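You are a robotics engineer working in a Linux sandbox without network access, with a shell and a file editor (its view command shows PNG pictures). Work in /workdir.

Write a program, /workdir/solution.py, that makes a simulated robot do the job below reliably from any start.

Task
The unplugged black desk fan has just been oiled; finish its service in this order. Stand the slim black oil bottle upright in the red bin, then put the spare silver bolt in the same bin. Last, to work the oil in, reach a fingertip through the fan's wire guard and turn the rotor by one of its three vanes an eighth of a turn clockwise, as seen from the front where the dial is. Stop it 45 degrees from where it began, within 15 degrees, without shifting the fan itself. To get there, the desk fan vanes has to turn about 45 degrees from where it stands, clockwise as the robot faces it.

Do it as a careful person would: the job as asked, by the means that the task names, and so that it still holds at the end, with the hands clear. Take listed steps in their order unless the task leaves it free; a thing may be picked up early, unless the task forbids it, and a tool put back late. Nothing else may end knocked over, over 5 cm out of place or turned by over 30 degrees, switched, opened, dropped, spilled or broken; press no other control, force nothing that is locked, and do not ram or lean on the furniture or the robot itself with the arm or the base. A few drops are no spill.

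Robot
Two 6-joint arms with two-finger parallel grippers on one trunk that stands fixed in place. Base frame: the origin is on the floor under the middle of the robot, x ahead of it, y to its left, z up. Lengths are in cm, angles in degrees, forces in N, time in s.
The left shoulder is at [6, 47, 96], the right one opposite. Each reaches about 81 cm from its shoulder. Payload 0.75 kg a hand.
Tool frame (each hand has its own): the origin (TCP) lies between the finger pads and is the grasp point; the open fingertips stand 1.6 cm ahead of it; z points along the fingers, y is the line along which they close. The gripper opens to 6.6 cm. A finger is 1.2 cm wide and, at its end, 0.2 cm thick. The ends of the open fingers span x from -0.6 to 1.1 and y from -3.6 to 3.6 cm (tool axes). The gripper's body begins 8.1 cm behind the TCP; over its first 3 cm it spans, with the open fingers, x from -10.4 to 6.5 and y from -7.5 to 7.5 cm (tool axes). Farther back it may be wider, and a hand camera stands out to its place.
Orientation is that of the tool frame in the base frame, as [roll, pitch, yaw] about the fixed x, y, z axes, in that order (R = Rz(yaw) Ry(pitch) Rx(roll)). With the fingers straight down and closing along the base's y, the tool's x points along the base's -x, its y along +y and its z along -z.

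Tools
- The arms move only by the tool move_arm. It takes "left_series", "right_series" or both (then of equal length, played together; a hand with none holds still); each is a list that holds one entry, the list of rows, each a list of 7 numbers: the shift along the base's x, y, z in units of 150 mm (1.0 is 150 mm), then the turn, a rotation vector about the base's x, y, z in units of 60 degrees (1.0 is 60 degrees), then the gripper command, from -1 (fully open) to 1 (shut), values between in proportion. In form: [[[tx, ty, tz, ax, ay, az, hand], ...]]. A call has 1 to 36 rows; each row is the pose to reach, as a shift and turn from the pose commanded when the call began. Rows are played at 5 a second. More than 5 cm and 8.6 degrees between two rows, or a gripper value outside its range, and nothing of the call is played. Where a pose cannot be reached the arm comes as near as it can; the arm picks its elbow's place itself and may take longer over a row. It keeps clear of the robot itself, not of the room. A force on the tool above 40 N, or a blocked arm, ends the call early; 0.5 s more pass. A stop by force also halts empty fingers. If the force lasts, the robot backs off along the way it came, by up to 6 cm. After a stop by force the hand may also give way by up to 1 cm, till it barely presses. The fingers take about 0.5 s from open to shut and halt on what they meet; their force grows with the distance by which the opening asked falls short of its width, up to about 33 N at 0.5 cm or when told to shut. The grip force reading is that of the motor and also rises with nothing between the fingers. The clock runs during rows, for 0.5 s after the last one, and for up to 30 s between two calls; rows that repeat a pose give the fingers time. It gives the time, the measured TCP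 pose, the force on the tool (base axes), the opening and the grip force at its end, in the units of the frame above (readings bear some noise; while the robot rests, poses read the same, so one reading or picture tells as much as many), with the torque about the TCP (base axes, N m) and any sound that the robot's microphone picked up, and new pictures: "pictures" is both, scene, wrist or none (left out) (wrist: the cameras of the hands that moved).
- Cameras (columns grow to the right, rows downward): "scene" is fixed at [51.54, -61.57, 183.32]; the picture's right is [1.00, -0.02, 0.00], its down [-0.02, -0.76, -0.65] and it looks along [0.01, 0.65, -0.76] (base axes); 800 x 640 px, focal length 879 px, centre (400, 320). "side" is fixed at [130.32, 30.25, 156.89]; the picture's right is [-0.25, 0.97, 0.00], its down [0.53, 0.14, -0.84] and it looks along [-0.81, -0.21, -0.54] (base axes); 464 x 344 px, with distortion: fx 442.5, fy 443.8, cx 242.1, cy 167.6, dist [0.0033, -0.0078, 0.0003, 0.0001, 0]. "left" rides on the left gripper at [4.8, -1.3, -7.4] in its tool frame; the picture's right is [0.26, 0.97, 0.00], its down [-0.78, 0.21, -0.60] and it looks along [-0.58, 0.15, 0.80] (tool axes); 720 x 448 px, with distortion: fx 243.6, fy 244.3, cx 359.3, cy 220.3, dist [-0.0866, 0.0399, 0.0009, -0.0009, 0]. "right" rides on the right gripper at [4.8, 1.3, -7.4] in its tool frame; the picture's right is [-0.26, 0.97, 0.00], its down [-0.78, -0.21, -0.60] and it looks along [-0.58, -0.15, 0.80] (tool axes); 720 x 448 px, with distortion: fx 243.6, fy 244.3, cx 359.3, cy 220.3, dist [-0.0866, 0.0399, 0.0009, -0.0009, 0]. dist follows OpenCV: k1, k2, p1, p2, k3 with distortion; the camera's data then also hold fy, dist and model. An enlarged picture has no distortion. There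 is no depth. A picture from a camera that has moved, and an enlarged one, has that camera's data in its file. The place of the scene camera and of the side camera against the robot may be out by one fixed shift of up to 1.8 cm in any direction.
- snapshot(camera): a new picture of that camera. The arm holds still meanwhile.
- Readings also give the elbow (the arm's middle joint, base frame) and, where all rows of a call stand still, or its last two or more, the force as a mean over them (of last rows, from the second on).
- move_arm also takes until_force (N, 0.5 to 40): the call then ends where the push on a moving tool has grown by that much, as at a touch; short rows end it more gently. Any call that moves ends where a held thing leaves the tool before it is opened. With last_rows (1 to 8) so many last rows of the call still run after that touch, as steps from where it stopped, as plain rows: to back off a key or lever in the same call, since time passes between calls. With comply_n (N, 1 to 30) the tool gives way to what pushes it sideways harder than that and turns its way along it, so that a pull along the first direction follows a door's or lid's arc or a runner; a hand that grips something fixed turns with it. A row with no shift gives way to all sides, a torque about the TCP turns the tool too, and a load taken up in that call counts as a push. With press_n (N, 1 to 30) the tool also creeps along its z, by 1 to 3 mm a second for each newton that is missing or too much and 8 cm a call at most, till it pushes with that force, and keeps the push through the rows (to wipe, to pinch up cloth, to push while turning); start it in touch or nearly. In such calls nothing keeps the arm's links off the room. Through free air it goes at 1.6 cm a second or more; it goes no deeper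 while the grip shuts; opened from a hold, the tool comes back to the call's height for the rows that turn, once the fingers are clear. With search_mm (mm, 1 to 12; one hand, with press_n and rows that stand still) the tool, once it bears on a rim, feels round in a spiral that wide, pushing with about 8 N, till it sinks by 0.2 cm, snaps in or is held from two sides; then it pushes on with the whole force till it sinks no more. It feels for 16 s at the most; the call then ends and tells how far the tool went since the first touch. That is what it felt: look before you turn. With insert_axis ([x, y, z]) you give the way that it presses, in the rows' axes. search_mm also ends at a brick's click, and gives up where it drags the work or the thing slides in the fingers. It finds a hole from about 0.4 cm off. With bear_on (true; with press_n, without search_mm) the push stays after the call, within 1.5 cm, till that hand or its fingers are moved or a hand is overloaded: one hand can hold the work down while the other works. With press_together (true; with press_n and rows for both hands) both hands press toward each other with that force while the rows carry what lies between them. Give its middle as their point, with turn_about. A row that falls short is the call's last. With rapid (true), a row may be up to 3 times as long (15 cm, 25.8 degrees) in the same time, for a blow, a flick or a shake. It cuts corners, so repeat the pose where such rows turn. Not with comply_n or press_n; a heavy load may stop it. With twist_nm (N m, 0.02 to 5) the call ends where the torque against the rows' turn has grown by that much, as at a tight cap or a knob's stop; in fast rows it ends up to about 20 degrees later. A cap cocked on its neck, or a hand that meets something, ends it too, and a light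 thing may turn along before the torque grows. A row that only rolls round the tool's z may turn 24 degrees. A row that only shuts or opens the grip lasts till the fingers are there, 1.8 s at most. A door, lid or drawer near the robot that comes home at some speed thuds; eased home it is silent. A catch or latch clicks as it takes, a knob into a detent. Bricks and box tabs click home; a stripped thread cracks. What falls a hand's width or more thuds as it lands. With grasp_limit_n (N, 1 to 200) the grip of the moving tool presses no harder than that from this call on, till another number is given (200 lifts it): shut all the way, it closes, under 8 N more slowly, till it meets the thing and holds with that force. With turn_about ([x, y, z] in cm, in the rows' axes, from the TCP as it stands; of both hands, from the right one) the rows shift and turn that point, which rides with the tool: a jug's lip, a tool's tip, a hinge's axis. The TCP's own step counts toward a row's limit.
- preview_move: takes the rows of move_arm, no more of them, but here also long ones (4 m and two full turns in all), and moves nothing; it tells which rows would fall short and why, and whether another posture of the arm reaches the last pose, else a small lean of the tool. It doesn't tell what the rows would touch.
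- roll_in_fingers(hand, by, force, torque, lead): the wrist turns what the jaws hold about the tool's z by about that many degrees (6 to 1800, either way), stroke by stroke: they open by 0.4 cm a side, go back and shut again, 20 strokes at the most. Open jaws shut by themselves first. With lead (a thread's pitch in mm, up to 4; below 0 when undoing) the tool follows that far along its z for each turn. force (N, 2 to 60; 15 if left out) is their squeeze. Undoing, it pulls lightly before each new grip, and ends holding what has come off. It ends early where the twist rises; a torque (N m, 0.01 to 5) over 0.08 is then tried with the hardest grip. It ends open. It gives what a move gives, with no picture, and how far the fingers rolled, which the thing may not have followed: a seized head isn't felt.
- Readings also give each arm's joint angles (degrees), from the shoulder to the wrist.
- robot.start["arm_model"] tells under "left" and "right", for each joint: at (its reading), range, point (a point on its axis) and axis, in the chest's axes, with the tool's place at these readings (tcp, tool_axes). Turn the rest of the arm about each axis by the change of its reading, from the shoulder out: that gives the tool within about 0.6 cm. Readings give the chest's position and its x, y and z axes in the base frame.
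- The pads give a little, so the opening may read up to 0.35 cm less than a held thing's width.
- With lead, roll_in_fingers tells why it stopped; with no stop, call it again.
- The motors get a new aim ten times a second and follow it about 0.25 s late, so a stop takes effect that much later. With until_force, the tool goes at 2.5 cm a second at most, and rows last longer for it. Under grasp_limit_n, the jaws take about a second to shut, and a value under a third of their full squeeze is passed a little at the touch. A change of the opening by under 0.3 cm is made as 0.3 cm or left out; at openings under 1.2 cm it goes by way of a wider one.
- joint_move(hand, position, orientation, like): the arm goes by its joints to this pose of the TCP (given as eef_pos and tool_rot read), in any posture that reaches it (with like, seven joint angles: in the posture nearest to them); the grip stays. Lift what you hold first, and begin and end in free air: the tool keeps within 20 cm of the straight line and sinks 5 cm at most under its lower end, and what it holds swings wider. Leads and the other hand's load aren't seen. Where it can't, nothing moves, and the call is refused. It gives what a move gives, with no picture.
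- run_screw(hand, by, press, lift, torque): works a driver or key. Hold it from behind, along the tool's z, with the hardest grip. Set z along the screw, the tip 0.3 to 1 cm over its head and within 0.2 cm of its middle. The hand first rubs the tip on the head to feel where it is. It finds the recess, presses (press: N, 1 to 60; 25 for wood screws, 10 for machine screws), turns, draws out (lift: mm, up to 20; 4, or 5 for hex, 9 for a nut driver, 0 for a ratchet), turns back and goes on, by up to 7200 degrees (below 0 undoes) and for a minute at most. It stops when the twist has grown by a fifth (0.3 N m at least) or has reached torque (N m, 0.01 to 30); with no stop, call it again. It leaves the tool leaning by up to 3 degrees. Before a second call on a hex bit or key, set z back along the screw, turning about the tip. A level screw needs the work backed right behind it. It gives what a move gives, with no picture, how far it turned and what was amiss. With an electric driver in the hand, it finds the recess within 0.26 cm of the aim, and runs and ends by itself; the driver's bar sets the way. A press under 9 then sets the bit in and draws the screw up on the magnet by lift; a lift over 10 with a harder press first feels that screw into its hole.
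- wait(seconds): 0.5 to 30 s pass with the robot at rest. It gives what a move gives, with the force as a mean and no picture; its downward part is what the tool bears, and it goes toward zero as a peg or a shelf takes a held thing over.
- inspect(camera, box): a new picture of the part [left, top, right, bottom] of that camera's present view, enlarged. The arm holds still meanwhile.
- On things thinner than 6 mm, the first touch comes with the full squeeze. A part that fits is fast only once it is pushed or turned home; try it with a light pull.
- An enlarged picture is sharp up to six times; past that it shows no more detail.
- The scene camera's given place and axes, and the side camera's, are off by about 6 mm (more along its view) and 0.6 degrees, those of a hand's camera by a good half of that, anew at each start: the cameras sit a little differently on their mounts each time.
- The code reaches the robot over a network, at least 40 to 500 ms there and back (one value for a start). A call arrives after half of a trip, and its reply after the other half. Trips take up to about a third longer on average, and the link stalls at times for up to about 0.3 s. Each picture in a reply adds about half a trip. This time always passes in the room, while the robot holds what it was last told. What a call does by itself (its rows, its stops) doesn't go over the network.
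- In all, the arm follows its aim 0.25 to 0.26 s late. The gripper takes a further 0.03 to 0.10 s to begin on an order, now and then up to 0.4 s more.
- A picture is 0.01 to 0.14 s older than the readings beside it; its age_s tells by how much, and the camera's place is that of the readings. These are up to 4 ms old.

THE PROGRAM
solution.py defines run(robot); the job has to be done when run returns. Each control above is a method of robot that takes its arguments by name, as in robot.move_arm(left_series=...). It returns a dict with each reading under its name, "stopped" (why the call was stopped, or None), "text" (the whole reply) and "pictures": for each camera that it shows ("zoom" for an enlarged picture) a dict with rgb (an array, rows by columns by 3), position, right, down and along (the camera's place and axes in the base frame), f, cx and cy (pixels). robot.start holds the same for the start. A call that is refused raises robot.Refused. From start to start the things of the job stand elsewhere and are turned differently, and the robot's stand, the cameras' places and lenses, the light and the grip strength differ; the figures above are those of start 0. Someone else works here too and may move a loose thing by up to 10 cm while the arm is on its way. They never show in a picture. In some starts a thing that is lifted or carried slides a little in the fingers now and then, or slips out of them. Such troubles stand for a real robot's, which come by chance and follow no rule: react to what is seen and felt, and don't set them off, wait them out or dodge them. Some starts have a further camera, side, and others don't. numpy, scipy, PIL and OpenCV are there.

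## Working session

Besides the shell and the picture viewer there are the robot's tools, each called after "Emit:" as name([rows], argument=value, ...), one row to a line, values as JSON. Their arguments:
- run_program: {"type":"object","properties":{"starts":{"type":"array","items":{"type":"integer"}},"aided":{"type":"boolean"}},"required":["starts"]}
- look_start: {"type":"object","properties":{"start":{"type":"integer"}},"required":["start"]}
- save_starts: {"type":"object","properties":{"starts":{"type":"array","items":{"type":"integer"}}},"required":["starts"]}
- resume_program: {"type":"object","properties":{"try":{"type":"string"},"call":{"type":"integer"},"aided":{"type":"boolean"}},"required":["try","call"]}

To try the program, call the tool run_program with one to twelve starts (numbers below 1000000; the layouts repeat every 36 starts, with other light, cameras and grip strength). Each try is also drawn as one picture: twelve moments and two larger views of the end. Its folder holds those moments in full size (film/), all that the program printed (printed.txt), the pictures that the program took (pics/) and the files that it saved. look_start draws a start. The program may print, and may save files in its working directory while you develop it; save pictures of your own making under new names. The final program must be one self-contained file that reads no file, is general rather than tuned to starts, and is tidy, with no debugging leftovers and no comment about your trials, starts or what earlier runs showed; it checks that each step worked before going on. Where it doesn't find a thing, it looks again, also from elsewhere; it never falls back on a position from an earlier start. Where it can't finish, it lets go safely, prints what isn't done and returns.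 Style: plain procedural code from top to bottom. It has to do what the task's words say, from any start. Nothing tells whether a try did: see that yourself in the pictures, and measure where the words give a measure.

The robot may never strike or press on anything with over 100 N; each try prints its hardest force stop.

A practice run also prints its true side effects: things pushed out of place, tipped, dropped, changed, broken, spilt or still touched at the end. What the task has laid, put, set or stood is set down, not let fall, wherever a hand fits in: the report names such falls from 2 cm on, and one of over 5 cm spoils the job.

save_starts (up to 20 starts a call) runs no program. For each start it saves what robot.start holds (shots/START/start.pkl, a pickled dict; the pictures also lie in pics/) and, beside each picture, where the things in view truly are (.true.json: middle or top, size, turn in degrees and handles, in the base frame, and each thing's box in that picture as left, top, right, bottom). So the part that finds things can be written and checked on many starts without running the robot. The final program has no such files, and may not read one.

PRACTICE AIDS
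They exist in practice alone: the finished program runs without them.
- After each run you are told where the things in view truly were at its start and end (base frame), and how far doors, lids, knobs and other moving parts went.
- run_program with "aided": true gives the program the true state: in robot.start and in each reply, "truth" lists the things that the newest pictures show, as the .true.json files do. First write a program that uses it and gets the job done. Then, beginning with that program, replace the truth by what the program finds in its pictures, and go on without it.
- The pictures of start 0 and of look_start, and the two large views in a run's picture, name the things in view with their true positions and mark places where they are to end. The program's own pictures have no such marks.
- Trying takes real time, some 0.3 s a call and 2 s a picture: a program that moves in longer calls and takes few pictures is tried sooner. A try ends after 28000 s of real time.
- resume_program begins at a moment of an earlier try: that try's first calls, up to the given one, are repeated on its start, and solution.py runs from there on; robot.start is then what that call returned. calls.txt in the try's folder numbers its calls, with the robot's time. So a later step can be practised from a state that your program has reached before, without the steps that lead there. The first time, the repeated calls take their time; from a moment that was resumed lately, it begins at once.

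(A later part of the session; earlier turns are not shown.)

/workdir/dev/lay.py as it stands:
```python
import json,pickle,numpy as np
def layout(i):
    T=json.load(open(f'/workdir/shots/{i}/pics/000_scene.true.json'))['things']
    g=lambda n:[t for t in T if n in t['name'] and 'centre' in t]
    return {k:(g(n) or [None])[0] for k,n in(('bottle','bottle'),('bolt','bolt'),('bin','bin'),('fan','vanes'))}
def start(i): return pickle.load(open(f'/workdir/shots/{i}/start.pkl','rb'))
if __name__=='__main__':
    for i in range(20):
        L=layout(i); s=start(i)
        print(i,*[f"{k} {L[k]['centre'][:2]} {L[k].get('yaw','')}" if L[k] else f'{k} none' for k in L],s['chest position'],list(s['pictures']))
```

```bash
cd /workdir && cat src/g_look.py src/h_carry.py src/i_rotor.py src/z_run.py
```

```text
# ---------------------------------------------------------------- looking and travelling

SEEN = 0.1
BLOCK = np.mgrid[-1:2, -1:2, -1:2].reshape(3, -1).T

# Places from which a hand camera surveys the table: position, heading, tilt and spin. The first is the arm's rest.
LOOKOUTS = {"left": [(38, 19, 115, -35, 26, 0), (52, 17, 111, -35, 42, 160), (45, 3, 112, -48, 20, 0)],
            "right": [(38, -19, 113, 15, 34, 0), (47, -20, 109, 30, 45, -160), (42, -34, 112, 25, 15, 0)]}


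def travel(robot, arm, world, goal, load=None, look=False):
    return play(robot, arm, plan_way(arm, world, goal, load), look=look)


def stand_off(robot, arm, world, place):
    """Take the open hand to a lookout."""
    goal = inverse(arm, np.array(place[:3], float), about(Z, place[3]) @ about(Y, 180 - place[4]) @ about(Z, place[5]))
    if np.abs(goal - arm["q"]).max() > 4:
        travel(robot, arm, world, goal)
    if arm["opening"] < OPEN:
        play(robot, arm, [arm["q"]], opening=OPEN, hold=2)


def take_view(robot, camera, arm=None):
    picture = robot.snapshot(camera=camera)["pictures"][camera]
    if arm is None:
        return picture
    arm["picture"] = picture
    return hand_view(arm)


def doubt(view, reach, yaw):
    """The span to search in a view; a hand camera's height and tilt are less sure than a fixed one's."""
    return (reach, 2, yaw, 5) if "free" in view else (reach, 0.3, yaw, 0.3)


def find(views, world, name):
    """Look for a thing all over the table; the pose that the views together support best, or None."""
    guesses = {"bin": [(0, np.eye(3), 180, 6000)], "foot": [(0, np.eye(3), 1, 3000)], "bolt": [(0.85, LYING, 180, 30000)],
               "bottle": [(STANDING, np.eye(3), 1, 6000), (1.75, LYING, 180, 8000)]}[name]
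    candidates = []
    for view in views:
        candidates += [fit_thing(view, name, (np.array([63, -5, TABLE + height]), R), doubt(view, (15, 38), yaw), count)
                       for height, R, yaw, count in guesses]
        if name == "bolt" and "bin" in world:
            inside = {**world, name: (world["bin"][0] + 1.1 * Z, LYING)}
            candidates.append(refit(view, inside, name, (7, 0.5, 180, 1), 6000))
    best, most, tried = None, 1.5 * SEEN, []
    for pose, score in sorted(candidates, key=lambda candidate: -candidate[1]):
        if score < SEEN / 3 or any(norm(pose[0] - p) < 3 for p in tried):
            continue
        tried.append(pose[0])
        for flip in (0, 180) if name in RODS and pose[1][2, 2] < 0.7 else (0,):
            guess = {**world, name: (pose[0], about(Z, flip) @ pose[1])}
            fits = [refit(view, guess, name, doubt(view, 4, 12)) for view in views]
            support = sum(max(score, 0) for _, score in fits)
            if support > most:
                best, most = next(fit for fit, score in fits if score > support / 6), support
    if best is None:
        return None
    (p, R), height = levelled(name, best)
    return np.r_[p[:2], TABLE + height], np.eye(3) if name == "foot" else R


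def survey(robot, arms, world):
    """Find the things anew with all cameras. While one is missing, look from other places as well."""
    views = []
    for k in range(3):
        for hand, arm in arms.items():
            stand_off(robot, arm, world, LOOKOUTS[hand][k])
        views += [take_view(robot, camera, arms.get(camera)) for camera in ("scene", "side", "left", "right")
                  if camera in robot.start["pictures"] and (k == 0 or camera in arms)]
        world = {"table": TABLE}
        for name in ("bin", "foot", "bottle", "bolt"):
            pose = find(views, world, name)
            if pose is not None:
                world[name] = pose
            if pose is not None and name == "bin":
                fits = [refit(view, world, name, doubt(view, 4, 12)) for view in views]
                views = [carried(view, (pose[0] - fit[0]) * (score > 0.35), np.eye(3)) for view, (fit, score) in zip(views, fits)]
        if len(world) == 5:
            break
    for hand, arm in arms.items():
        stand_off(robot, arm, world, LOOKOUTS[hand][0])
    return world


def update(view, world, name, reach):
    """Find a thing again in a hand's picture and bring the others into line with it. False if it is not there."""
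    pose, score = refit(view, world, name, (reach, min(reach, 3), 6 * reach, 7), int(600 * reach))
    if score < SEEN:
        return False
    shift = pose[0] - world[name][0]
    shift *= norm(shift[:2]) < 6
    world[name], world["table"] = pose, pose[0][2] - levelled(name, pose)[1]
    for other in ("foot", "bin", "bottle"):
        if other != name and other in world:
            world[other] = world[other][0] + shift, world[other][1]
            pose, score = refit(view, world, other, (min(reach, 3), 1, 10, 6))
            if score > 2 * SEEN and other != "foot":
                world[other] = pose
    return True


# ---------------------------------------------------------------- bottle and bolt

def backed(pose, back=0, up=0):
    return pose[0] - back * pose[1][:, 2] + up * Z, pose[1]


def holding(arm, name):
    low, high = RODS[name]["widths"]
    return low < arm["width"] < high


def touch_down(robot, arm, pose, above, below):
    """Creep down from 'above' a pose to 'below' it. Returns the height over the pose at which the hand is held up."""
    lags, height = [], above
    while height > -below:
        height -= 0.4 if height < 2.2 else 0.8
        ran = play(robot, arm, [inverse(arm, *backed(pose, up=height))], learn=0)
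        lags.append(arm["pose"][0][2] - pose[0][2] - height)
        if not ran or lags[-1] > np.clip(min(lags), -0.3, 0.3) + 0.55:
            return height + lags[-1]
    return None


def let_go(robot, arm, name):
    """Stop pressing, open a little and draw back."""
    play(robot, arm, [arm["q"]], learn=0, ease=True)
    play(robot, arm, [arm["q"]], opening=max(arm["opening"], RODS[name]["opening"][0]), hold=3, learn=0)
    pose = arm["pose"]
    move(robot, arm, backed(pose, 4), step=0.7, learn=0)
    move(robot, arm, backed(pose, 13), step=1.5)


def held_pose(arm, hold):
    p, R = arm["pose"]
    side = unit(np.cross(Y, hold[1]))
    return p + R @ hold[0], R @ np.column_stack([side, np.cross(hold[1], side), hold[1]])


def hold_of(arm, pose):
    """The hold on a thing at a pose, once the fingers have centred it."""
    p, R = arm["pose"]
    return R.T @ (pose[0] - p) * [1, 0, 1], unit(R.T @ pose[1][:, 2] * [1, 0, 1])


def measure_hold(arm, name, hold):
    """The hold as the hand camera shows it, for the thing may have slid."""
    pose, score = fit_thing(hand_view(arm), name, held_pose(arm, hold), (1.2, 1.5, 8, 12), 1000)
    return hold_of(arm, pose) if score > 1.5 * SEEN else hold


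def held_view(arm, name, hold):
    """The hand's picture with a held bottle left out."""
    view = hand_view(arm)
    return masked(view, placed(BOTTLE_HULL, *held_pose(arm, hold)), False) if name == "bottle" else view


def beside(arms, arm, world):
    """The world as one arm has to mind it."""
    return {**world, "other hand": next(other["pose"] for other in arms.values() if other is not arm)}


def choose_plan(arms, world, name, failed):
    """The best way to the bin: straight there if that is easy, else by way of a spot where the other arm takes over."""
    def burden(plan):
        return plan["cost"] + failed.count(plan["arm"]["hand"])

    plans = [plan_carry(arm, beside(arms, arm, world), name) for arm in arms.values()]
    for arm, partner in (("right", "left"), ("left", "left"), ("left", "right")):
        if min(map(burden, plans)) > (RODS[name]["easy"] if arm == "right" else BLOCKED):
            plans.append(plan_carry(arms[arm], world, name, arms[partner]))
    return min((plan for plan in plans if plan["cost"] < BLOCKED), key=burden, default=None)


def straddle_bolt(robot, arm, world, grip_pose):
    """Set the fingertips on the table on both sides of the bolt. The touch tells its depth, and so its exact place."""
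    for _ in range(3):
        move(robot, arm, backed(grip_pose(), up=1.5), step=0.7, opening=3)
        if touch_down(robot, arm, grip_pose(), 1.5, 2.5) is None:
            return False
        view = take_view(robot, arm["hand"], arm)
        world["table"] = placed(FINGERTIPS + np.c_[[1, 1, -1, -1]] * Y * arm["width"] / 2, *arm["pose"])[:, 2].min()
        ray = world["bolt"][0] - view["position"]
        world["bolt"] = view["position"] + ray * (world["table"] + 0.85 - view["position"][2]) / ray[2], world["bolt"][1]
        pose, score = refit(view, world, "bolt", (1.2, 0.2, 8, 5))
        if score > SEEN:
            world["bolt"] = pose
        if norm((grip_pose()[0] - arm["pose"][0])[:2]) < 0.6:
            return True
        move(robot, arm, backed(arm["pose"], up=1.5), step=0.7, learn=0)
    return False


def pick_up(robot, plan, world, name):
    """Close in on a thing look by look, grip it and lift it. Returns the hold, or None."""
    arm = plan["arm"]

    def grip_pose():
        return taking(arm, name, world[name][0], world[name][1][:, 2], *plan["x"][:4])[0]

    points = world[name][0] + BLOCK * [5, 5, 2 + 4 * abs(world[name][1][2, 2])]
    goal = plan_viewpoint(arm, hand_view(arm), world, points, backed(grip_pose(), 15))
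    if not (travel(robot, arm, world, goal, look=True) and update(hand_view(arm), world, name, 11)):
        return None
    plan.update(plan_carry(arm, world, name, plan["partner"], guess=plan["x"]))
    if plan["cost"] > BLOCKED:
        plan.update(plan_carry(arm, world, name, plan["partner"]))
    if plan["cost"] > BLOCKED or not travel(robot, arm, world, inverse(arm, *backed(grip_pose(), 11)), look=True):
        return None
    ready = update(hand_view(arm), world, name, 3)
    for back in (6.5, 3):
        ready = (ready and move(robot, arm, backed(grip_pose(), back), step=1.2, opening=RODS[name]["opening"][1], look=True)
                 and update(hand_view(arm), world, name, 1.5))
    if ready and (straddle_bolt(robot, arm, world, grip_pose) if name == "bolt" else move(robot, arm, grip_pose(), step=0.7)):
        hold = hold_of(arm, world[name])
        play(robot, arm, [arm["q"]], opening=0, hold=3, learn=0)
        if holding(arm, name) and move(robot, arm, backed(arm["pose"], up=3), step=0.7, learn=0, look=True) and holding(arm, name):
            return measure_hold(arm, name, hold)
    let_go(robot, arm, name)
    return None


def sight_bin(robot, arm, world, load, near):
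    """Find the bin with the laden hand's camera; where it has been moved out of view, the scene camera shows the way."""
    for _ in range(3):
        points = placed(BLOCK * BIN * [1, 1, 0.5] + 3 * Z, *world["bin"])
        goal = plan_viewpoint(arm, held_view(arm, *load), world, points, near(), load)
        if not travel(robot, arm, world, goal, load, look=True):
            return False
        if update(held_view(arm, *load), world, "bin", 11):
            return True
        world["bin"] = find([take_view(robot, "scene")], {}, "bin") or world["bin"]
    return False


def put_down(robot, plan, world, name, hold):
    """Carry the held thing to its spot and set it down. If the bin will not take it, it goes on the table."""
    arm = plan["arm"]
    del world[name]

    def spot_pose():
        return leaving(arm, world, name, hold, plan["partner"] is None, *plan["x"][4:10])[0]

    for partner in [plan["partner"]] * 2 + [arm]:
        if partner is None and not sight_bin(robot, arm, world, (name, hold), lambda: backed(spot_pose(), up=9)):
            continue
        if not holding(arm, name):
            break
        hold = measure_hold(arm, name, hold) if arm["picture"] else hold
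        fresh = plan_carry(arm, world, name, partner, hold)
        if fresh["cost"] > BLOCKED and partner is not arm:
            continue
        plan.update(fresh)
        above = 8 if partner is None else 3.5
        if not travel(robot, arm, world, inverse(arm, *backed(spot_pose(), up=above)), (name, hold), look=True):
            continue
        hold = measure_hold(arm, name, hold)
        height = touch_down(robot, arm, spot_pose(), above, 3 if name == "bottle" else 1 + plan["x"][6])
        if height is None or height < 2.5 or partner is arm:
            break
        move(robot, arm, backed(spot_pose(), up=above), step=0.8, learn=0, look=True)
    if holding(arm, name):
        world[name] = held_pose(arm, hold)
        let_go(robot, arm, name)
    else:
        move(robot, arm, backed(arm["pose"], up=7), step=1.2)


def is_put_away(world, name):
    return "bin" in world and in_bin(world, name) and (name == "bolt" or world[name][1][2, 2] > 0.9)


def fill_bin(robot, arms):
    """Bring first the bottle, then the bolt into the bin, and see after each carry how the things stand."""
    world, failed = survey(robot, arms, {"table": TABLE}), []
    for _ in range(10):
        name = "bolt" if is_put_away(world, "bottle") else "bottle"
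        if is_put_away(world, name):
            return world
        for needed, words in (("bin", "red bin"), ("foot", "fan"), (name, name)):
            if needed not in world:
                raise Trouble("no camera shows the " + words)
        plan = choose_plan(arms, world, name, failed)
        if plan is None:
            raise Trouble("neither arm has room to bring the %s to the bin" % name)
        seen = beside(arms, plan["arm"], world)
        hold = pick_up(robot, plan, seen, name)
        if hold is None:
            failed.append(plan["arm"]["hand"])
        else:
            failed.clear()
            put_down(robot, plan, seen, name, hold)
        world = survey(robot, arms, without(seen, "other hand"))
    raise Trouble("the %s does not stay in the bin" % name)


# ---------------------------------------------------------------- the rotor
# One finger of the open hand goes in flat through the guard's shoulder, between its front and its rim.

TIP = np.array([0.32, 3.37, 1.6])
FINGER = np.array([0, -sind(14.7), cosd(14.7)])
SHOULDER = (-2.78, 11.87)
LEAD, TRAIL = 12, 5


def upright(fan):
    """The fan's pose without the roll about its shaft, which the like wires leave open."""
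    return fan[0], fan[1] @ about(X, -angle(fan[1][2, 1], fan[1][2, 2]))


def reaching(fan, a, depth):
    """The tool pose that has the fingertip 'depth' inside the guard at angle a."""
    p, frame = upright(fan)
    x, z = -outward(a + 90), unit(X - outward(a))
    R = np.column_stack([x, np.cross(z, x), z])
    return p + frame @ (SHOULDER[0] * X + SHOULDER[1] * outward(a) + R @ (depth * FINGER - TIP)), frame @ R


def face_fan(robot, arm, world):
    """Look at the fan from the front. Returns its pose and the angle of a vane."""
    guess = world["foot"][0] + FOOT_TO_RIM
    for offset, facing in (((-31, -4, 1.5), 15), ((-34, -9, -3), 25), ((-28, 3, 5), 0)):
        stand_off(robot, arm, world, (*(guess + offset), facing, 34, 0))
        view = take_view(robot, arm["hand"], arm)
        fan, _ = fit_guard(view, (guess, np.eye(3)), guess, (3, 2.5), (12, 8, 5, 3), 600)
        fan, score = fit_guard(view, upright(fan), fan[0], (3, 0.7), (4, 2.5, 1.5, 1), 300)
        vane, contrast = vane_angle(view, upright(fan))
        if score > 0.22 and contrast > 0.2:
            return fan, vane
    raise Trouble("the fan's guard and vanes cannot be made out")


def track_guard(arm, fan, depth):
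    """The fan's pose in the hand's new picture, searched the wider the farther the finger still is from it."""
    view, tip = hand_view(arm), arm["pose"][0] + arm["pose"][1] @ TIP
    if depth < -10:
        fan, _ = fit_guard(view, fan, fan[0], (3.5, 2), (14, 9, 5, 3), 800)
    if depth < -2:
        return fit_guard(view, fan, tip, (2.5, 0.8), (6, 3, 2, 1.3), 300)
    return fit_guard(view, fan, tip, (0.8, 0.25), (3, 2, 1.3), 30)


def stroke(robot, arm, world, fan, first, last):
    """Put the fingertip through the guard at one angle, sweep it clockwise to another, and draw it out."""
    way = [(first, depth) for depth in (-7, -3, -1.3, 0, 1)] + [(first - 2, 1.8)]
    way += [(a, 2.5) for a in np.linspace(first - 4, last, int((first - last) / 4.5) + 1)]
    a, depth = first, -14
    ran = travel(robot, arm, world, inverse(arm, *reaching(fan, a, depth)), look=True)
    for step in way:
        found, score = track_guard(arm, fan, depth) if ran else (fan, 0)
        if score < 0.2:
            break
        fan, (a, depth) = found, step
        goal = reaching(fan, a, depth)
        ran = move(robot, arm, goal, step=1 if depth < 1.5 else 0.5, look=True, learn=0.7 * (depth < 0.5))
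        ran = ran and (depth < -2 or (goal[0] - arm["pose"][0]) @ goal[1] @ FINGER < 0.7)
    for out in (1.8, 1, -1, -4, -12):
        if out < depth:
            found, score = track_guard(arm, fan, depth) if arm["picture"] and depth > 0 else (fan, 0)
            fan, depth = found if score > 0.2 else fan, out
            move(robot, arm, reaching(fan, a, depth), step=0.5 if depth > -2 else 1.5, look=depth > 0, learn=0)


def turn_rotor(robot, arm, world):
    """Turn the rotor 45 degrees clockwise, in further strokes if the view from the front shows that it fell short."""
    before, start = face_fan(robot, arm, world)
    fan, turned = before, 0
    for _ in range(4):
        vanes = start + np.array([-120, 0, 120])
        room = [strain(arm, without(world, "foot"), np.array([inverse(arm, *reaching(fan, a, depth)) for depth in (-14, 2.5)
                       for a in (vane - turned + LEAD, vane - 45 - TRAIL)]), OPEN).max() for vane in vanes]
        if min(room) > BLOCKED:
            raise Trouble("no vane is within reach")
        vane = vanes[np.argmin(room)]
        stroke(robot, arm, world, fan, vane - turned + LEAD, vane - 45 - TRAIL)
        fan, now = face_fan(robot, arm, world)
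        turned = wrap(start - now - 30, 120) + 30
        if turned > 37:
            break
    if abs(turned - 45) > 13:
        raise Trouble("the rotor has turned by %.0f degrees" % turned)
    if norm(fan[0] - before[0]) > 1.5:
        raise Trouble("the fan has shifted")
    return turned


def run(robot):
    arms = {hand: make_arm(robot.start, hand) for hand in ("left", "right")}
    for hand, arm in arms.items():
        calibrate(arm, robot.start["pictures"][hand])
    try:
        world = fill_bin(robot, arms)
        turned = turn_rotor(robot, arms["right"], beside(arms, arms["right"], world))
        print("Done: bottle and bolt are in the bin, and the rotor has turned by %.0f degrees." % turned)
    except Trouble as trouble:
        print("Not done:", trouble)
```

```bash
cd /workdir && cat dev/trace.py dev/env.py dev/look.py dev/ed.py
```

```text
# ================= dev tracing (not part of the solution)
import pickle, time, functools, traceback
np.set_printoptions(precision=1, suppress=True, linewidth=220)
LOG = []; STATE = dict(truth=None, calls=0, t=0)
def _tr(name):
    key = {'foot': 'vanes'}.get(name, name)
    c = [t for t in STATE['truth'] or [] if key in t['name'] and 'centre' in t and ('rework' in t['name'] or name != 'bin')]
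    return c[0] if c else None
def _err(name, pose):
    t = _tr(name)
    if t is None: return '%s' % pose[0]
    c = np.array(t['centre']) + {'bin': [0, 0, -3], 'foot': [3.6, 0, -26.5]}.get(name, 0)
    return '%s d%s' % (pose[0], pose[0] - c)
OUT = []; T0 = time.time()
def say(*a): OUT.append(' '.join(map(str, ('[%d %.0fs]' % (STATE['calls'], STATE['t']),) + a)))
class Spy:
    def __init__(s, r): s.r = r; s.start = r.start; s.Refused = r.Refused
    def __getattr__(s, k):
        def f(*a, **kw):
            rep = getattr(s.r, k)(*a, **kw); STATE['calls'] += 1; STATE['t'] = rep.get('time_s', STATE['t'])
            STATE['pics'] = STATE.get('pics', 0) + len(rep.get('pictures') or {})
            if rep.get('truth'): STATE['truth'] = rep['truth']
            if rep.get('stopped') or 'out of reach' in rep['text']: say('STOP', rep.get('stopped'), rep['text'][:200].replace('\n', ' '))
            return rep
        return f
def _keep(tag, view, **kw):
    v = {k: x for k, x in view.items() if k != 'colours'}
    v['rgb'] = cv2.imencode('.png', v['rgb'])[1]
    LOG.append(dict(tag=tag, call=STATE['calls'], view=v, truth=STATE['truth'], **kw))
def _wrap(name, after):
    if name not in globals(): return
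    f = globals()[name]
    def g(*a, **k):
        pre = dict(a[1]) if name == 'update' else None
        r = f(*a, **k); after(r, pre, *a, **k); return r
    globals()[name] = g
_scores = []
_wrap('refit', lambda r, pre, v, w, n, *a, **k: _scores.append('%s %.2f' % (n[:3], r[1])))
def _find(r, pre, views, w, n):
    if n == 'bin':
        for v in views: _keep('survey', v)
    if r: _scores.clear(); [refit(v, {**w, n: r}, n, doubt(v, 4, 12), 300) for v in views]
    say(' find', n, r and _err(n, r), '' if not r or n == 'foot' else 'yaw %.0f' % angle(*r[1][1::-1, 0 if r[1][2, 2] > .7 else 2]), 'LYING' * bool(r and n == 'bottle' and r[1][2, 2] < .7), *[s[4:] for s in _scores[-len(views):]]); _scores.clear()
_wrap('find', _find)
def _update(r, pre, view, world, name, reach):
    _keep('update', view, name=name, before=pre, after=dict(world), reach=reach)
    say(' update', name, r, _err(name, world[name]), 'moved', world[name][0] - pre[name][0], *_scores); _scores.clear()
_wrap('update', _update)
_wrap('plan_carry', lambda r, pre, arm, w, n, *a, **k: say(' plan', n, arm['hand'], 'relay' if r['partner'] else 'direct', '%.2f' % r['cost'], r['x'][:10].round(1)) if r['cost'] < 5 or 'guess' in k else 0)
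_wrap('touch_down', lambda r, pre, robot, arm, pose, *a: say(' touch', r and round(r, 2), arm['pose'][0], arm['reply'][arm['hand'] + '_wrist_force']))
def _hold(r, pre, arm, name, hold):
    _keep('hold', hand_view(arm), name=name, before=held_pose(arm, hold), after=held_pose(arm, r), pose=arm['pose'])
    say(' hold', r[0], 'ax %.0f' % angle(r[1][2], r[1][0]), 'same' if r is hold else '', 'w', arm['width'], _err(name, held_pose(arm, r)), 'tilt', (_tr(name) or {}).get('tilt'))
_wrap('measure_hold', _hold)
_wrap('pick_up', lambda r, pre, robot, plan, w, n: say('PICK', n, r and (r[0], 'ax %.0f' % angle(r[1][2], r[1][0])), 'w', plan['arm']['width']))
_wrap('put_down', lambda r, pre, robot, plan, w, n, h: say('PUT', n, w.get(n, [None])[0]))
def _track(r, pre, arm, fan, depth):
    t = _tr('foot') or {}; p, R = arm['pose']; Q = (p + R @ TIP - r[0][0]) @ upright(r[0])[1]
    _keep('guard', hand_view(arm), fan0=fan, fan=r[0], depth=depth, pose=arm['pose'])
    say(' guard d%.1f sc %.2f tip x %.2f r %.2f a %.1f jump %.2f' % (depth, r[1], Q[0], norm(Q[1:]), angle(Q[2], -Q[1]), norm((p + R @ TIP - fan[0]) @ upright(fan)[1] - Q)), 'true', t.get('pivot'), t.get('axis'), t.get('now'))
_wrap('track_guard', _track)
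def _face(r, pre, robot, arm, w):
    _keep('face', hand_view(arm), fan=r[0]); say('FACE', r[0][0], turn_vector(r[0][1]), 'vane', r[1], 'true', (_tr('foot') or {}).get('now'))
_wrap('face_fan', _face)
_run = run
def run(robot):
    try: _run(Spy(robot))
    except Exception: print(traceback.format_exc())
    finally: pickle.dump(LOG, open('log.pkl', 'wb')); open('trace.txt', 'w').write('\n'.join(OUT) + '\n'); print('wall %.0f cpu %.0f pics %d' % (time.time() - T0, time.process_time(), STATE.get('pics', 0)))
"""dev environment: loads src/*.py into one namespace"""
import glob,pickle,json,sys,time
sys.path.insert(0,'/workdir/dev')
for _f in sorted(glob.glob('/workdir/src/[a-z]_*.py')): exec(compile(open(_f).read(),_f,'exec'))
import lay
np.set_printoptions(precision=2,suppress=True,linewidth=200)
def bgr(pic,k=1): return cv2.resize(np.ascontiguousarray(pic['rgb'][:,:,::-1]),None,fx=k,fy=k,interpolation=cv2.INTER_CUBIC)
def dots(m,pic,P,col=(0,0,255),k=1,r=1):
    for u in project(pic,P).reshape(-1,2):
        if np.abs(u).max()<3000: cv2.circle(m,tuple(int(v*16) for v in u*k-.5),int(r*16),col,-1,cv2.LINE_AA,4)
    return m
def crop(m,pic,p,half,k=1,size=None):
    u=(project(pic,p)*k).astype(int); h=int(half*k*pic['f']/norm(np.array(p)-pic['position']))
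    c=cv2.getRectSubPix(m,(2*h,2*h),(float(u[0]),float(u[1])))
    return cv2.resize(c,(size,size),interpolation=cv2.INTER_CUBIC) if size else c
def sheet(name,ims,cols):
    ims=list(ims)
    while len(ims)%cols: ims.append(np.zeros_like(ims[0]))
    cv2.imwrite('/workdir/v/'+name+'.png',np.vstack([np.hstack(ims[i:i+cols]) for i in range(0,len(ims),cols)]))
def label(m,s): cv2.putText(m,str(s),(4,14),0,0.45,(0,255,255),1,cv2.LINE_AA); return m
def load(run):
    L=pickle.load(open(glob.glob('/workdir/runs/%s/log.pkl'%(run.replace(':','_start') if ':' in run else run+'*'))[0],'rb'))
    for e in L:
        if 'view' in e: e['view']['rgb']=cv2.imdecode(e['view']['rgb'],1)
    return L
def tr(truth,name):
    c=[t for t in truth or [] if {'foot':'vanes','bin':'rework bin'}.get(name,name) in t['name'] and 'centre' in t]
    return c[0] if c else None
"""look.py run first last [cols] : draws logged update/hold views with fitted outlines"""
from env import *
def outline(v,name,pose):
    (P,a,b),*_=SHAPES[name]; p,R=pose
    if name!='bin':
        side=unit(np.cross(R[:,2],Z if 'bolt' in name else v['position']-p)+1e-9); R=np.stack([np.cross(side,R[:,2]),side,R[:,2]],-1)
    e=(v['position']-p)@R-P; return placed(P[(e*a).sum(1)*(e*b).sum(1)<0],p,R)
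def draw(e,k=.66):
    v=e['view']; m=bgr(v,k)
    if e['tag']=='hold': dots(m,v,outline(v,e['name'],e['after']),(0,255,255),k,1.2)
    elif 'after' in e:
        for n in('bin','bottle','bolt','foot'):
            if n in e['after']: dots(m,v,outline(v,n,e['after'][n]),(0,255,255) if n==e.get('name') else (255,255,0),k,1.2)
    return label(cv2.resize(m,(int(720*k),int(448*k))),'%d %s %s'%(e['call'],e['tag'],e.get('name','')))
if __name__=='__main__':
    L=load(sys.argv[1]); E={}
    for e in L:
        if int(sys.argv[2])<=e['call']<=int(sys.argv[3]) and (e['tag']!='survey' or 's' in sys.argv[4:]): E[e['call'],id(e) if e['tag']=='survey' else 0]=e
    sheet('m',[draw(e) for e in E.values()],4 if len(E)>4 else 2)
def sub(f,a,b,n=1):
    f='/workdir/'+f; s=open(f).read(); assert s.count(a)==n,(f,a,s.count(a)); open(f,'w').write(s.replace(a,b))
def between(f,a,b,new):
    f='/workdir/'+f; s=open(f).read(); i=s.index(a); j=s.index(b,i+1) if b else len(s); open(f,'w').write(s[:i]+new+s[j:])
```

View /workdir/start0/pics/000_scene.png

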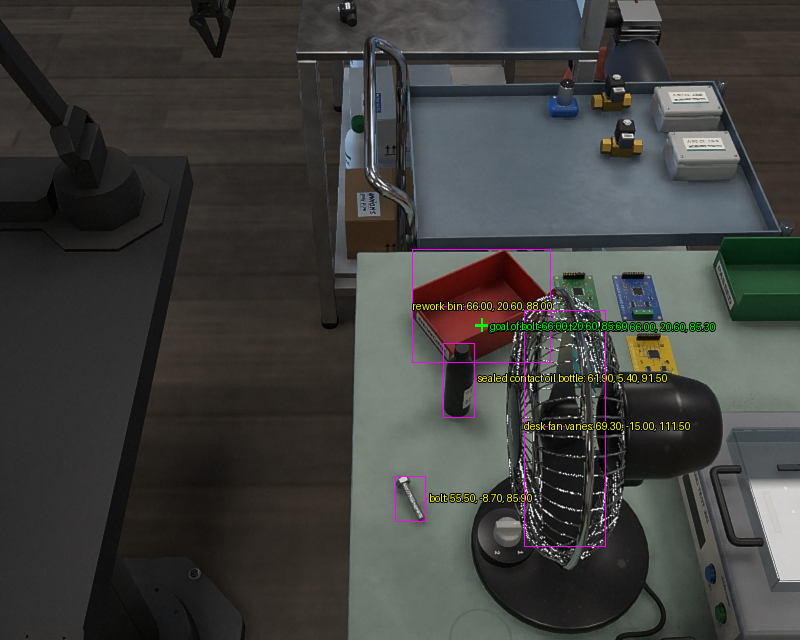

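```bash
cd /workdir && cat dev/lay.py dev/q1.py dev/x14.py dev/xlib.py; nproc; cat runs/019_start0/trace.txt | cut -c1-200 | head -80
```

```text
import json,pickle,numpy as np
def layout(i):
    T=json.load(open(f'/workdir/shots/{i}/pics/000_scene.true.json'))['things']
    g=lambda n:[t for t in T if n in t['name'] and 'centre' in t]
    return {k:(g(n) or [None])[0] for k,n in(('bottle','bottle'),('bolt','bolt'),('bin','bin'),('fan','vanes'))}
def start(i): return pickle.load(open(f'/workdir/shots/{i}/start.pkl','rb'))
if __name__=='__main__':
    for i in range(20):
        L=layout(i); s=start(i)
        print(i,*[f"{k} {L[k]['centre'][:2]} {L[k].get('yaw','')}" if L[k] else f'{k} none' for k in L],s['chest position'],list(s['pictures']))
from env import *
import p1
def world_of(i):
    w={n:p1.tpose(i,n) for n in('bottle','bolt','bin','foot')}; w['foot']=(w['foot'][0]+.9*X,np.eye(3)); w['table']=85.; return w
def tell(pl,w,name):
    a=pl['arm']; x=pl['x']; t,hold=taking(a,name,w[name][0],w[name][1][:,2],*x[:4]); l,mid,ax,fall=leaving(a,w,name,hold,pl['partner'] is None,*x[4:10])
    sl=lambda R:np.degrees(np.arccos(-R[2,2])); pl['spot']=(mid-fall*Z,ax); q1,q2=inverse(a,*t),inverse(a,*l)
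    return '%s%s %.2f'%(a['hand'][0].upper(),'>' if pl['partner'] else '',pl['cost']),'al %.1f sl %d/%d rl %d/%d spin %d/%d bend %d/%d %s gap %.1f fall %.1f'%(x[0],sl(t[1]),sl(l[1]),57*t[1][2,1],57*l[1][2,1],q1[5],q2[5],q1[2]-a['crank'],q2[2]-a['crank'],x[4:6].round(1),x[6],fall)
if __name__=='__main__':
  s=lay.start(0); L,Rr=make_arm(s,'left'),make_arm(s,'right')
  for i in map(int,sys.argv[1:]):
    w=world_of(i)
    for name in('bottle','bolt'):
        for leg in range(2):
            t=time.time(); P=[plan_carry(L,w,name),plan_carry(Rr,w,name)]; best=min(P,key=lambda p:p['cost'])
            if best['cost']>{'bottle':1.0,'bolt':1.6}[name] and leg==0:
                P.append(plan_carry(Rr,w,name,L)); best=min(P,key=lambda p:p['cost'])
            print(i,name,*tell(best,w,name),*[tell(p,w,name)[0] for p in P if p is not best and p['cost']<5])
            ax=unit(best['spot'][1]*([1,1,0] if name=='bolt' else 1)); w[name]=(best['spot'][0],np.c_[ax,ax,ax] if 0 else Rotation.align_vectors([ax],[Z])[0].as_matrix())
            if not best['partner']: break
def run(robot):
    arm=make_arm(robot.start,'right'); print('cal',calibrate(arm,robot.start['pictures']['right']))
    fan=(np.array(truth(robot.start,'vanes')['centre']),np.eye(3)); log=[]
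    def go(a,tilt,d,wide=False,tag='',learn=0.7):
        nonlocal fan
        goal=slot_pose(fan,a,tilt,d,0); ok=move(robot,arm,goal,step=0.5 if learn<.5 else 1,look=True,learn=learn)
        p,R=arm['pose']; e=R.T@(p+R@TIP-goal[0]-goal[1]@TIP)
        fan,sc=fit_guard(hand_view(arm),fan,p+R@TIP,(2.5,.8) if wide else (.8,.25),(6,3,2,1.3) if wide else (3,2,1.3),300 if wide else 30)
        t=truth(arm['reply'],'vanes'); tip,ax,g=gaps(fan,arm['pose'])
        print(tag,'' if ok else 'STOP','a %d d %.1f'%(a,d),'err',e,'sc %.2f'%sc,'tip',tip,'ax %.1f'%ax,'gaps',g,'fan',fan[0],'true',t['pivot'],t['axis'],t['now'])
        log.append((tag,(a,tilt,d),arm['pose'],fan,sc,arm['reply']))
        return t['now']
    q=inverse(arm,*slot_pose(fan,12,45,-9,0)); play(robot,arm,np.linspace(arm['q'],q,25)[1:])
    go(12,45,-6,True); go(12,45,-3,True)
    for d in(-1.5,0,1): go(12,45,d,tag='in')
    go(10,45,1.8,tag='in',learn=0); go(8,45,2.5,tag='in',learn=0)
    for a in np.arange(4,-45,-4):
        if go(a,45,2.5,tag='cw',learn=0)>45: break
    for d in(1.8,1,-1,-4): go(a,45,d,tag='out',learn=0)
    pickle.dump((arm['mount'],log),open('log.pkl','wb'))
import pickle
np.set_printoptions(precision=2,suppress=True,linewidth=200)
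TIP=np.array([.32,3.37,1.6]); FAX=np.array([0,-sind(14.7),cosd(14.7)]); FN=np.array([0,-cosd(14.7),-sind(14.7)])
def truth(r,name): return [t for t in r['truth'] if name in t['name'] and 'centre' in t][0]
def section(fan,pts):
    Q=(np.array(pts)-fan[0])@fan[1]; return np.stack([Q[...,0],np.hypot(Q[...,1],Q[...,2]),angle(Q[...,2],-Q[...,1])],-1)
def slot_pose(fan,a,tilt,d,side,M=(-2.78,11.87)):
    z=cosd(tilt)*X-sind(tilt)*outward(a); x=-outward(a+90); R=np.column_stack([x,np.cross(z,x),z])
    return fan[0]+fan[1]@(M[0]*X+M[1]*outward(a)+R@(d*FAX+side*FN-TIP)),fan[1]@R
def gaps(fan,pose):
    p,R=pose; tip=section(fan,p+R@TIP); back=section(fan,p+R@(TIP-3*FAX)); ax=angle(back[1]-tip[1],tip[0]-back[0])
    u=np.array([cosd(ax),-sind(ax)]); n=np.array([sind(ax),cosd(ax)]); D=np.array([-3.4,11.45])-tip[:2]; C=np.array([-2.16,12.29])-tip[:2]
    return tip,ax,np.array([-D@n-.09+.158*D@u,C@n-.09+.158*C@u])
2
[6 12s]  find bin [64.9 23.  85. ] d[-1.1  2.4  0. ] yaw -61  0.42 0.58 0.44 0.45
[6 12s]  find foot [ 71.5 -13.7  85. ] d[-1.4  1.3  0. ]   0.11 0.19 0.16 0.15
[6 12s]  find bottle [60.8  8.4 91.5] d[-1.1  3.   0. ] yaw 0  0.26 0.26 0.43 0.34
[6 12s]  find bolt [54.1 -6.8 85.8] d[-1.4  1.9 -0.1] yaw 113  0.60 0.08 0.31 0.43
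[6 12s]  plan bottle left direct 0.32 [  2.1  43.4  -7.1 -28.5   2.1   4.3   0.   53.9  34.9  19.7]
[7 35s]  update bottle True [62.   5.6 90.3] d[ 0.1  0.2 -1.2] moved [ 1.2 -2.8 -1.2] bot 0.35 foo 0.19 bin 0.54
[7 35s]  plan bottle left direct 0.51 [  2.3  51.5 -19.6 -33.    1.9   4.1   0.   45.5  35.4  24. ]
[8 42s]  update bottle True [61.1  4.3 90.4] d[-0.8 -1.1 -1.1] moved [-0.9 -1.3  0.1] bot 0.23 foo 0.19 bin 0.21
[9 44s]  update bottle True [61.4  4.3 90.6] d[-0.5 -1.1 -0.9] moved [ 0.2 -0.1  0.2] bot 0.25 foo 0.15 bin 0.09
[10 47s]  update bottle True [61.2  4.6 90.5] d[-0.7 -0.8 -1. ] moved [-0.2  0.3 -0.1] bot 0.29 foo 0.13 bin -0.12
[13 52s]  hold [ 2.2 -0.   1.7] ax -142  w 3.33 [61.5  4.5 92.6] d[-0.6 -0.9 -1.2] tilt 2
[13 52s] PICK bottle (array([ 2.2, -0. ,  1.7]), 'ax -142') w 3.33
[14 58s]  update bin True [66.4 20.9 85.1] d[0.4 0.3 0.1] moved [0.  1.1 0.5] bin 0.42 foo 0.13
[14 58s]  hold [ 2.  -0.   1.7] ax -139  w 3.33 [58.4 10.6 99.4] d[-0.1 -0.6 -0.7] tilt 27
[14 58s]  plan bottle left direct 0.19 [  2.   64.6  43.6 -76.    2.    4.2   0.   58.8  -1.5   1. ]
[15 66s]  hold [ 2.  -0.   1.7] ax -142  w 3.33 [71.  21.  99.9] d[-0.  -0.5 -0.5] tilt 8
[24 76s]  touch 1.47 [71.  20.8 96. ] [6.4, -1.3, 6.5]
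[28 83s] PUT bottle [71.1 20.8 93.4]
[34 90s]  find bin [64.9 22.9 85. ] d[-1.1  2.3  0. ] yaw -61  0.41 0.57 0.45 0.42
[34 90s]  find foot [ 71.2 -14.4  85. ] d[-1.7  0.6  0. ]   0.10 0.19 0.21 0.15
[34 90s]  find bottle [70.  25.6 91.5] d[-0.7  4.  -0.3] yaw 0  0.15 0.09 0.07 0.16
[34 90s]  find bolt [54.1 -6.8 85.8] d[-1.4  1.9 -0.1] yaw 113  0.61 0.06 0.33 0.40
[34 90s]  plan bolt left direct 1.30 [  0.6  43.1 -11.7 -23.6   1.1  -0.6   0.   26.4   0.4  36.9]
[35 115s]  update bolt True [54.5 -7.9 85.6] d[-1.   0.8 -0.3] moved [ 0.3 -1.1 -0.3] bol 0.28 foo 0.26 bin -0.34 bot -0.40
[35 115s]  plan bolt left direct 1.51 [  0.6  45.4 -12.2   9.6   1.3  -0.6   0.   28.4  -0.2  37.1]
[36 122s]  update bolt True [ 55.5 -10.5  84.4] d[ 0.  -1.8 -1.5] moved [ 1.1 -2.6 -1.2] bol 0.28 foo 0.27 bin -0.40 bot -0.40
[37 125s]  update bolt True [ 56.2 -12.   84.3] d[ 0.7 -3.3 -1.6] moved [ 0.6 -1.5 -0.1] bol 0.22 foo 0.15 bin -0.40 bot -0.40
[38 128s]  update bolt True [ 56.7 -12.4  84.4] d[ 1.2 -3.7 -1.5] moved [ 0.5 -0.3  0. ] bol 0.24 foo 0.16 bin -0.40 bot -0.40
[42 133s]  touch 1.15 [52.7 -7.  86.4] [10.8, -12.8, 13.9]
[45 137s]  hold [-0.1  0.   1.3] ax -54 same w 1.8 [53.6 -7.1 85.9] d[-1.6  1.1 -0.4] tilt 3
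[45 137s] PICK bolt (array([-0.1,  0. ,  1.3]), 'ax -54') w 1.8
[46 144s]  update bin True [66.5 20.3 85. ] d[ 0.5 -0.3  0. ] moved [-1.   3.   1.5] bol -0.08 bin 0.22 foo -0.14 bot 0.14
[46 144s]  hold [-0.1  0.   1.3] ax -54 same w 1.8 [63.3 19.8 94.8] d[-1.   1.4  0.6] tilt 30
[46 144s]  plan bolt left direct 0.63 [ -1.3  64.1   1.9 -44.2   1.2  -0.6   0.   29.9   0.9  33.4]
[47 151s]  hold [-0.1  0.   1.3] ax -54 same w 1.8 [66.7 19.4 94.5] d[-1.3  1.1  0.5] tilt 26
[52 156s]  touch 4.26 [66.1 19.4 92.6] [28.8, -11.8, 3.7]
[54 164s]  update bin True [66.1 20.8 85. ] d[ 0.1  0.2 -0. ] moved [-0.4  0.5 -0. ] bin 0.29 foo -0.21 bot 0.15
[54 164s]  hold [-1.3 -0.   1.3] ax -49  w 1.77 [61.6 20.7 97.7] d[-0.5  0.5  0.2] tilt 25
[54 164s]  plan bolt left direct 0.77 [  -1.3  -20.    14.2   56.1   -0.7    0.1    0.    28.5    7.8 -135.4]
[56 175s]  hold [-1.5 -0.   1.8] ax -53  w 1.77 [66.2 21.5 95.7] d[-0.1 -0.6  0.4] tilt 43
[57 177s] STOP stopped in row 1 (left hand): the force on the tool passed its limit at 40 N (the readings are from after the stop); the commanded pose is now the measured one time_s: 176.7 left_eef_po
[57 177s]  touch 7.18 [65.5 20.2 97.2] [-28.1, 14.5, -7.8]
[58 178s]  hold [-1.4 -0.   1.7] ax -52  w 1.77 [65.9 21.1 95.6] d[-0.1 -0.7  0.5] tilt 44
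[58 178s]  plan bolt left relay 0.35 [ -0.2  42.2  -0.6 -94.4  54.4  12.2   0.   32.1  23.6 -36.3]
[59 186s]  hold [-1.4  0.   2.2] ax -52  w 1.77 [54.6 12.1 88.5] d[-0.2 -0.7  0. ] tilt 16
[67 194s]  touch 0.16 [52.2 12.1 87.3] [-2.7, 1.8, 11.3]
[71 201s] PUT bolt [54.8 12.1 86.5]
[77 208s]  find bin [64.9 22.9 85. ] d[-1.1  2.3  0. ] yaw -61  0.41 0.57 0.44 0.43
[77 208s]  find foot [ 71.2 -14.4  85. ] d[-1.7  0.6  0. ]   0.10 0.19 0.23 0.15
[77 208s]  find bottle [70.  25.8 91.5] d[-0.7  4.2 -0.3] yaw 0  0.15 0.09 0.09 0.16
[77 208s]  find bolt [54.2 15.4 85.8] d[-1.2  2.3 -0.1] yaw 177  0.46 0.20 0.41 0.32
[77 208s]  plan bolt left direct 0.69 [  -0.1   16.8   10.5   72.     1.3   -1.7    0.    25.1  -13.1 -145.4]
[78 234s]  update bolt True [56.2 13.6 85. ] d[ 0.8  0.5 -0.9] moved [ 2.1 -1.8 -0.9] bol 0.48 foo -0.07 bin 0.04 bot -0.40
[78 234s]  plan bolt left direct 0.89 [  -0.3   16.9   11.    94.8    1.3   -2.1    0.    28.4  -17.9 -146.1]
[79 240s]  update bolt True [55.8 13.3 84.8] d[ 0.4  0.2 -1.1] moved [-0.4 -0.3 -0.2] bol 0.43 foo -0.03 bin 0.14 bot -0.40
[80 243s]  update bolt True [55.6 13.1 85.1] d[ 0.2 -0.  -0.8] moved [-0.2 -0.2  0.3] bol 0.36 foo -0.25 bin 0.06 bot -0.40
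[81 245s]  update bolt True [55.6 12.9 85.4] d[ 0.2 -0.2 -0.5] moved [-0.1 -0.1  0.3] bol 0.35 foo -0.40 bin 0.03 bot -0.40
[85 250s]  touch 0.71 [55.4 12.9 86.8] [4.2, -3.5, 10.4]
[88 254s]  hold [-0.4  0.   1.1] ax -159  w 0.82 [55.5 13.  88.1] d[ 0.2 -0.3 -0.3] tilt 1
[88 254s] PICK bolt (array([-0.4,  0. ,  1.1]), 'ax -159') w 0.82
[90 266s]  update bin True [65.9 20.6 84.3] d[-0.1 -0.  -0.7] moved [-0.4  0.2 -0.3] bol 0.12 bin 0.35 foo -0.40 bot 0.08
[90 266s]  hold [-0.4  0.   1.1] ax -159 same w 0.82 [60.8 26.4 96.9] d[-0.1 -0.4 -0.8] tilt 19
[90 266s]  plan bolt left direct 0.41 [  -1.     1.1   32.     4.7    1.    -1.3    0.    30.7   -9.4 -142.6]
[91 275s]  hold [-0.4  0.   1.1] ax -159 same w 0.82 [65.  19.1 93.5] d[-0.1 -0.5 -0.8] tilt 18
[104 288s]  touch 0.44 [65.2 18.9 87.2] [7.1, -2.5, 9.6]
[108 295s] PUT bolt [65.5 18.9 86.1]
[114 302s]  find bin [64.9 22.9 85. ] d[-1.1  2.3  0. ] yaw -61  0.41 0.57 0.47 0.43
[114 302s]  find foot [ 72.4 -12.7  85. ] d[-0.5  2.3  0. ]   0.10 0.19 0.19 0.15
[114 302s]  find bottle [70.  25.9 91.5] d[-0.7  4.3 -0.3] yaw -0  0.16 0.07 0.07 0.16
[114 302s]  find bolt [65.  21.6 85.8] d[-1.2  2.4 -0.4] yaw 121  0.42 0.22 0.44 0.11
[115 302s] FACE [ 69.9 -13.9 112.3] [ 3.1 -2.8  2.6] vane -1.0 true -0.0
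```

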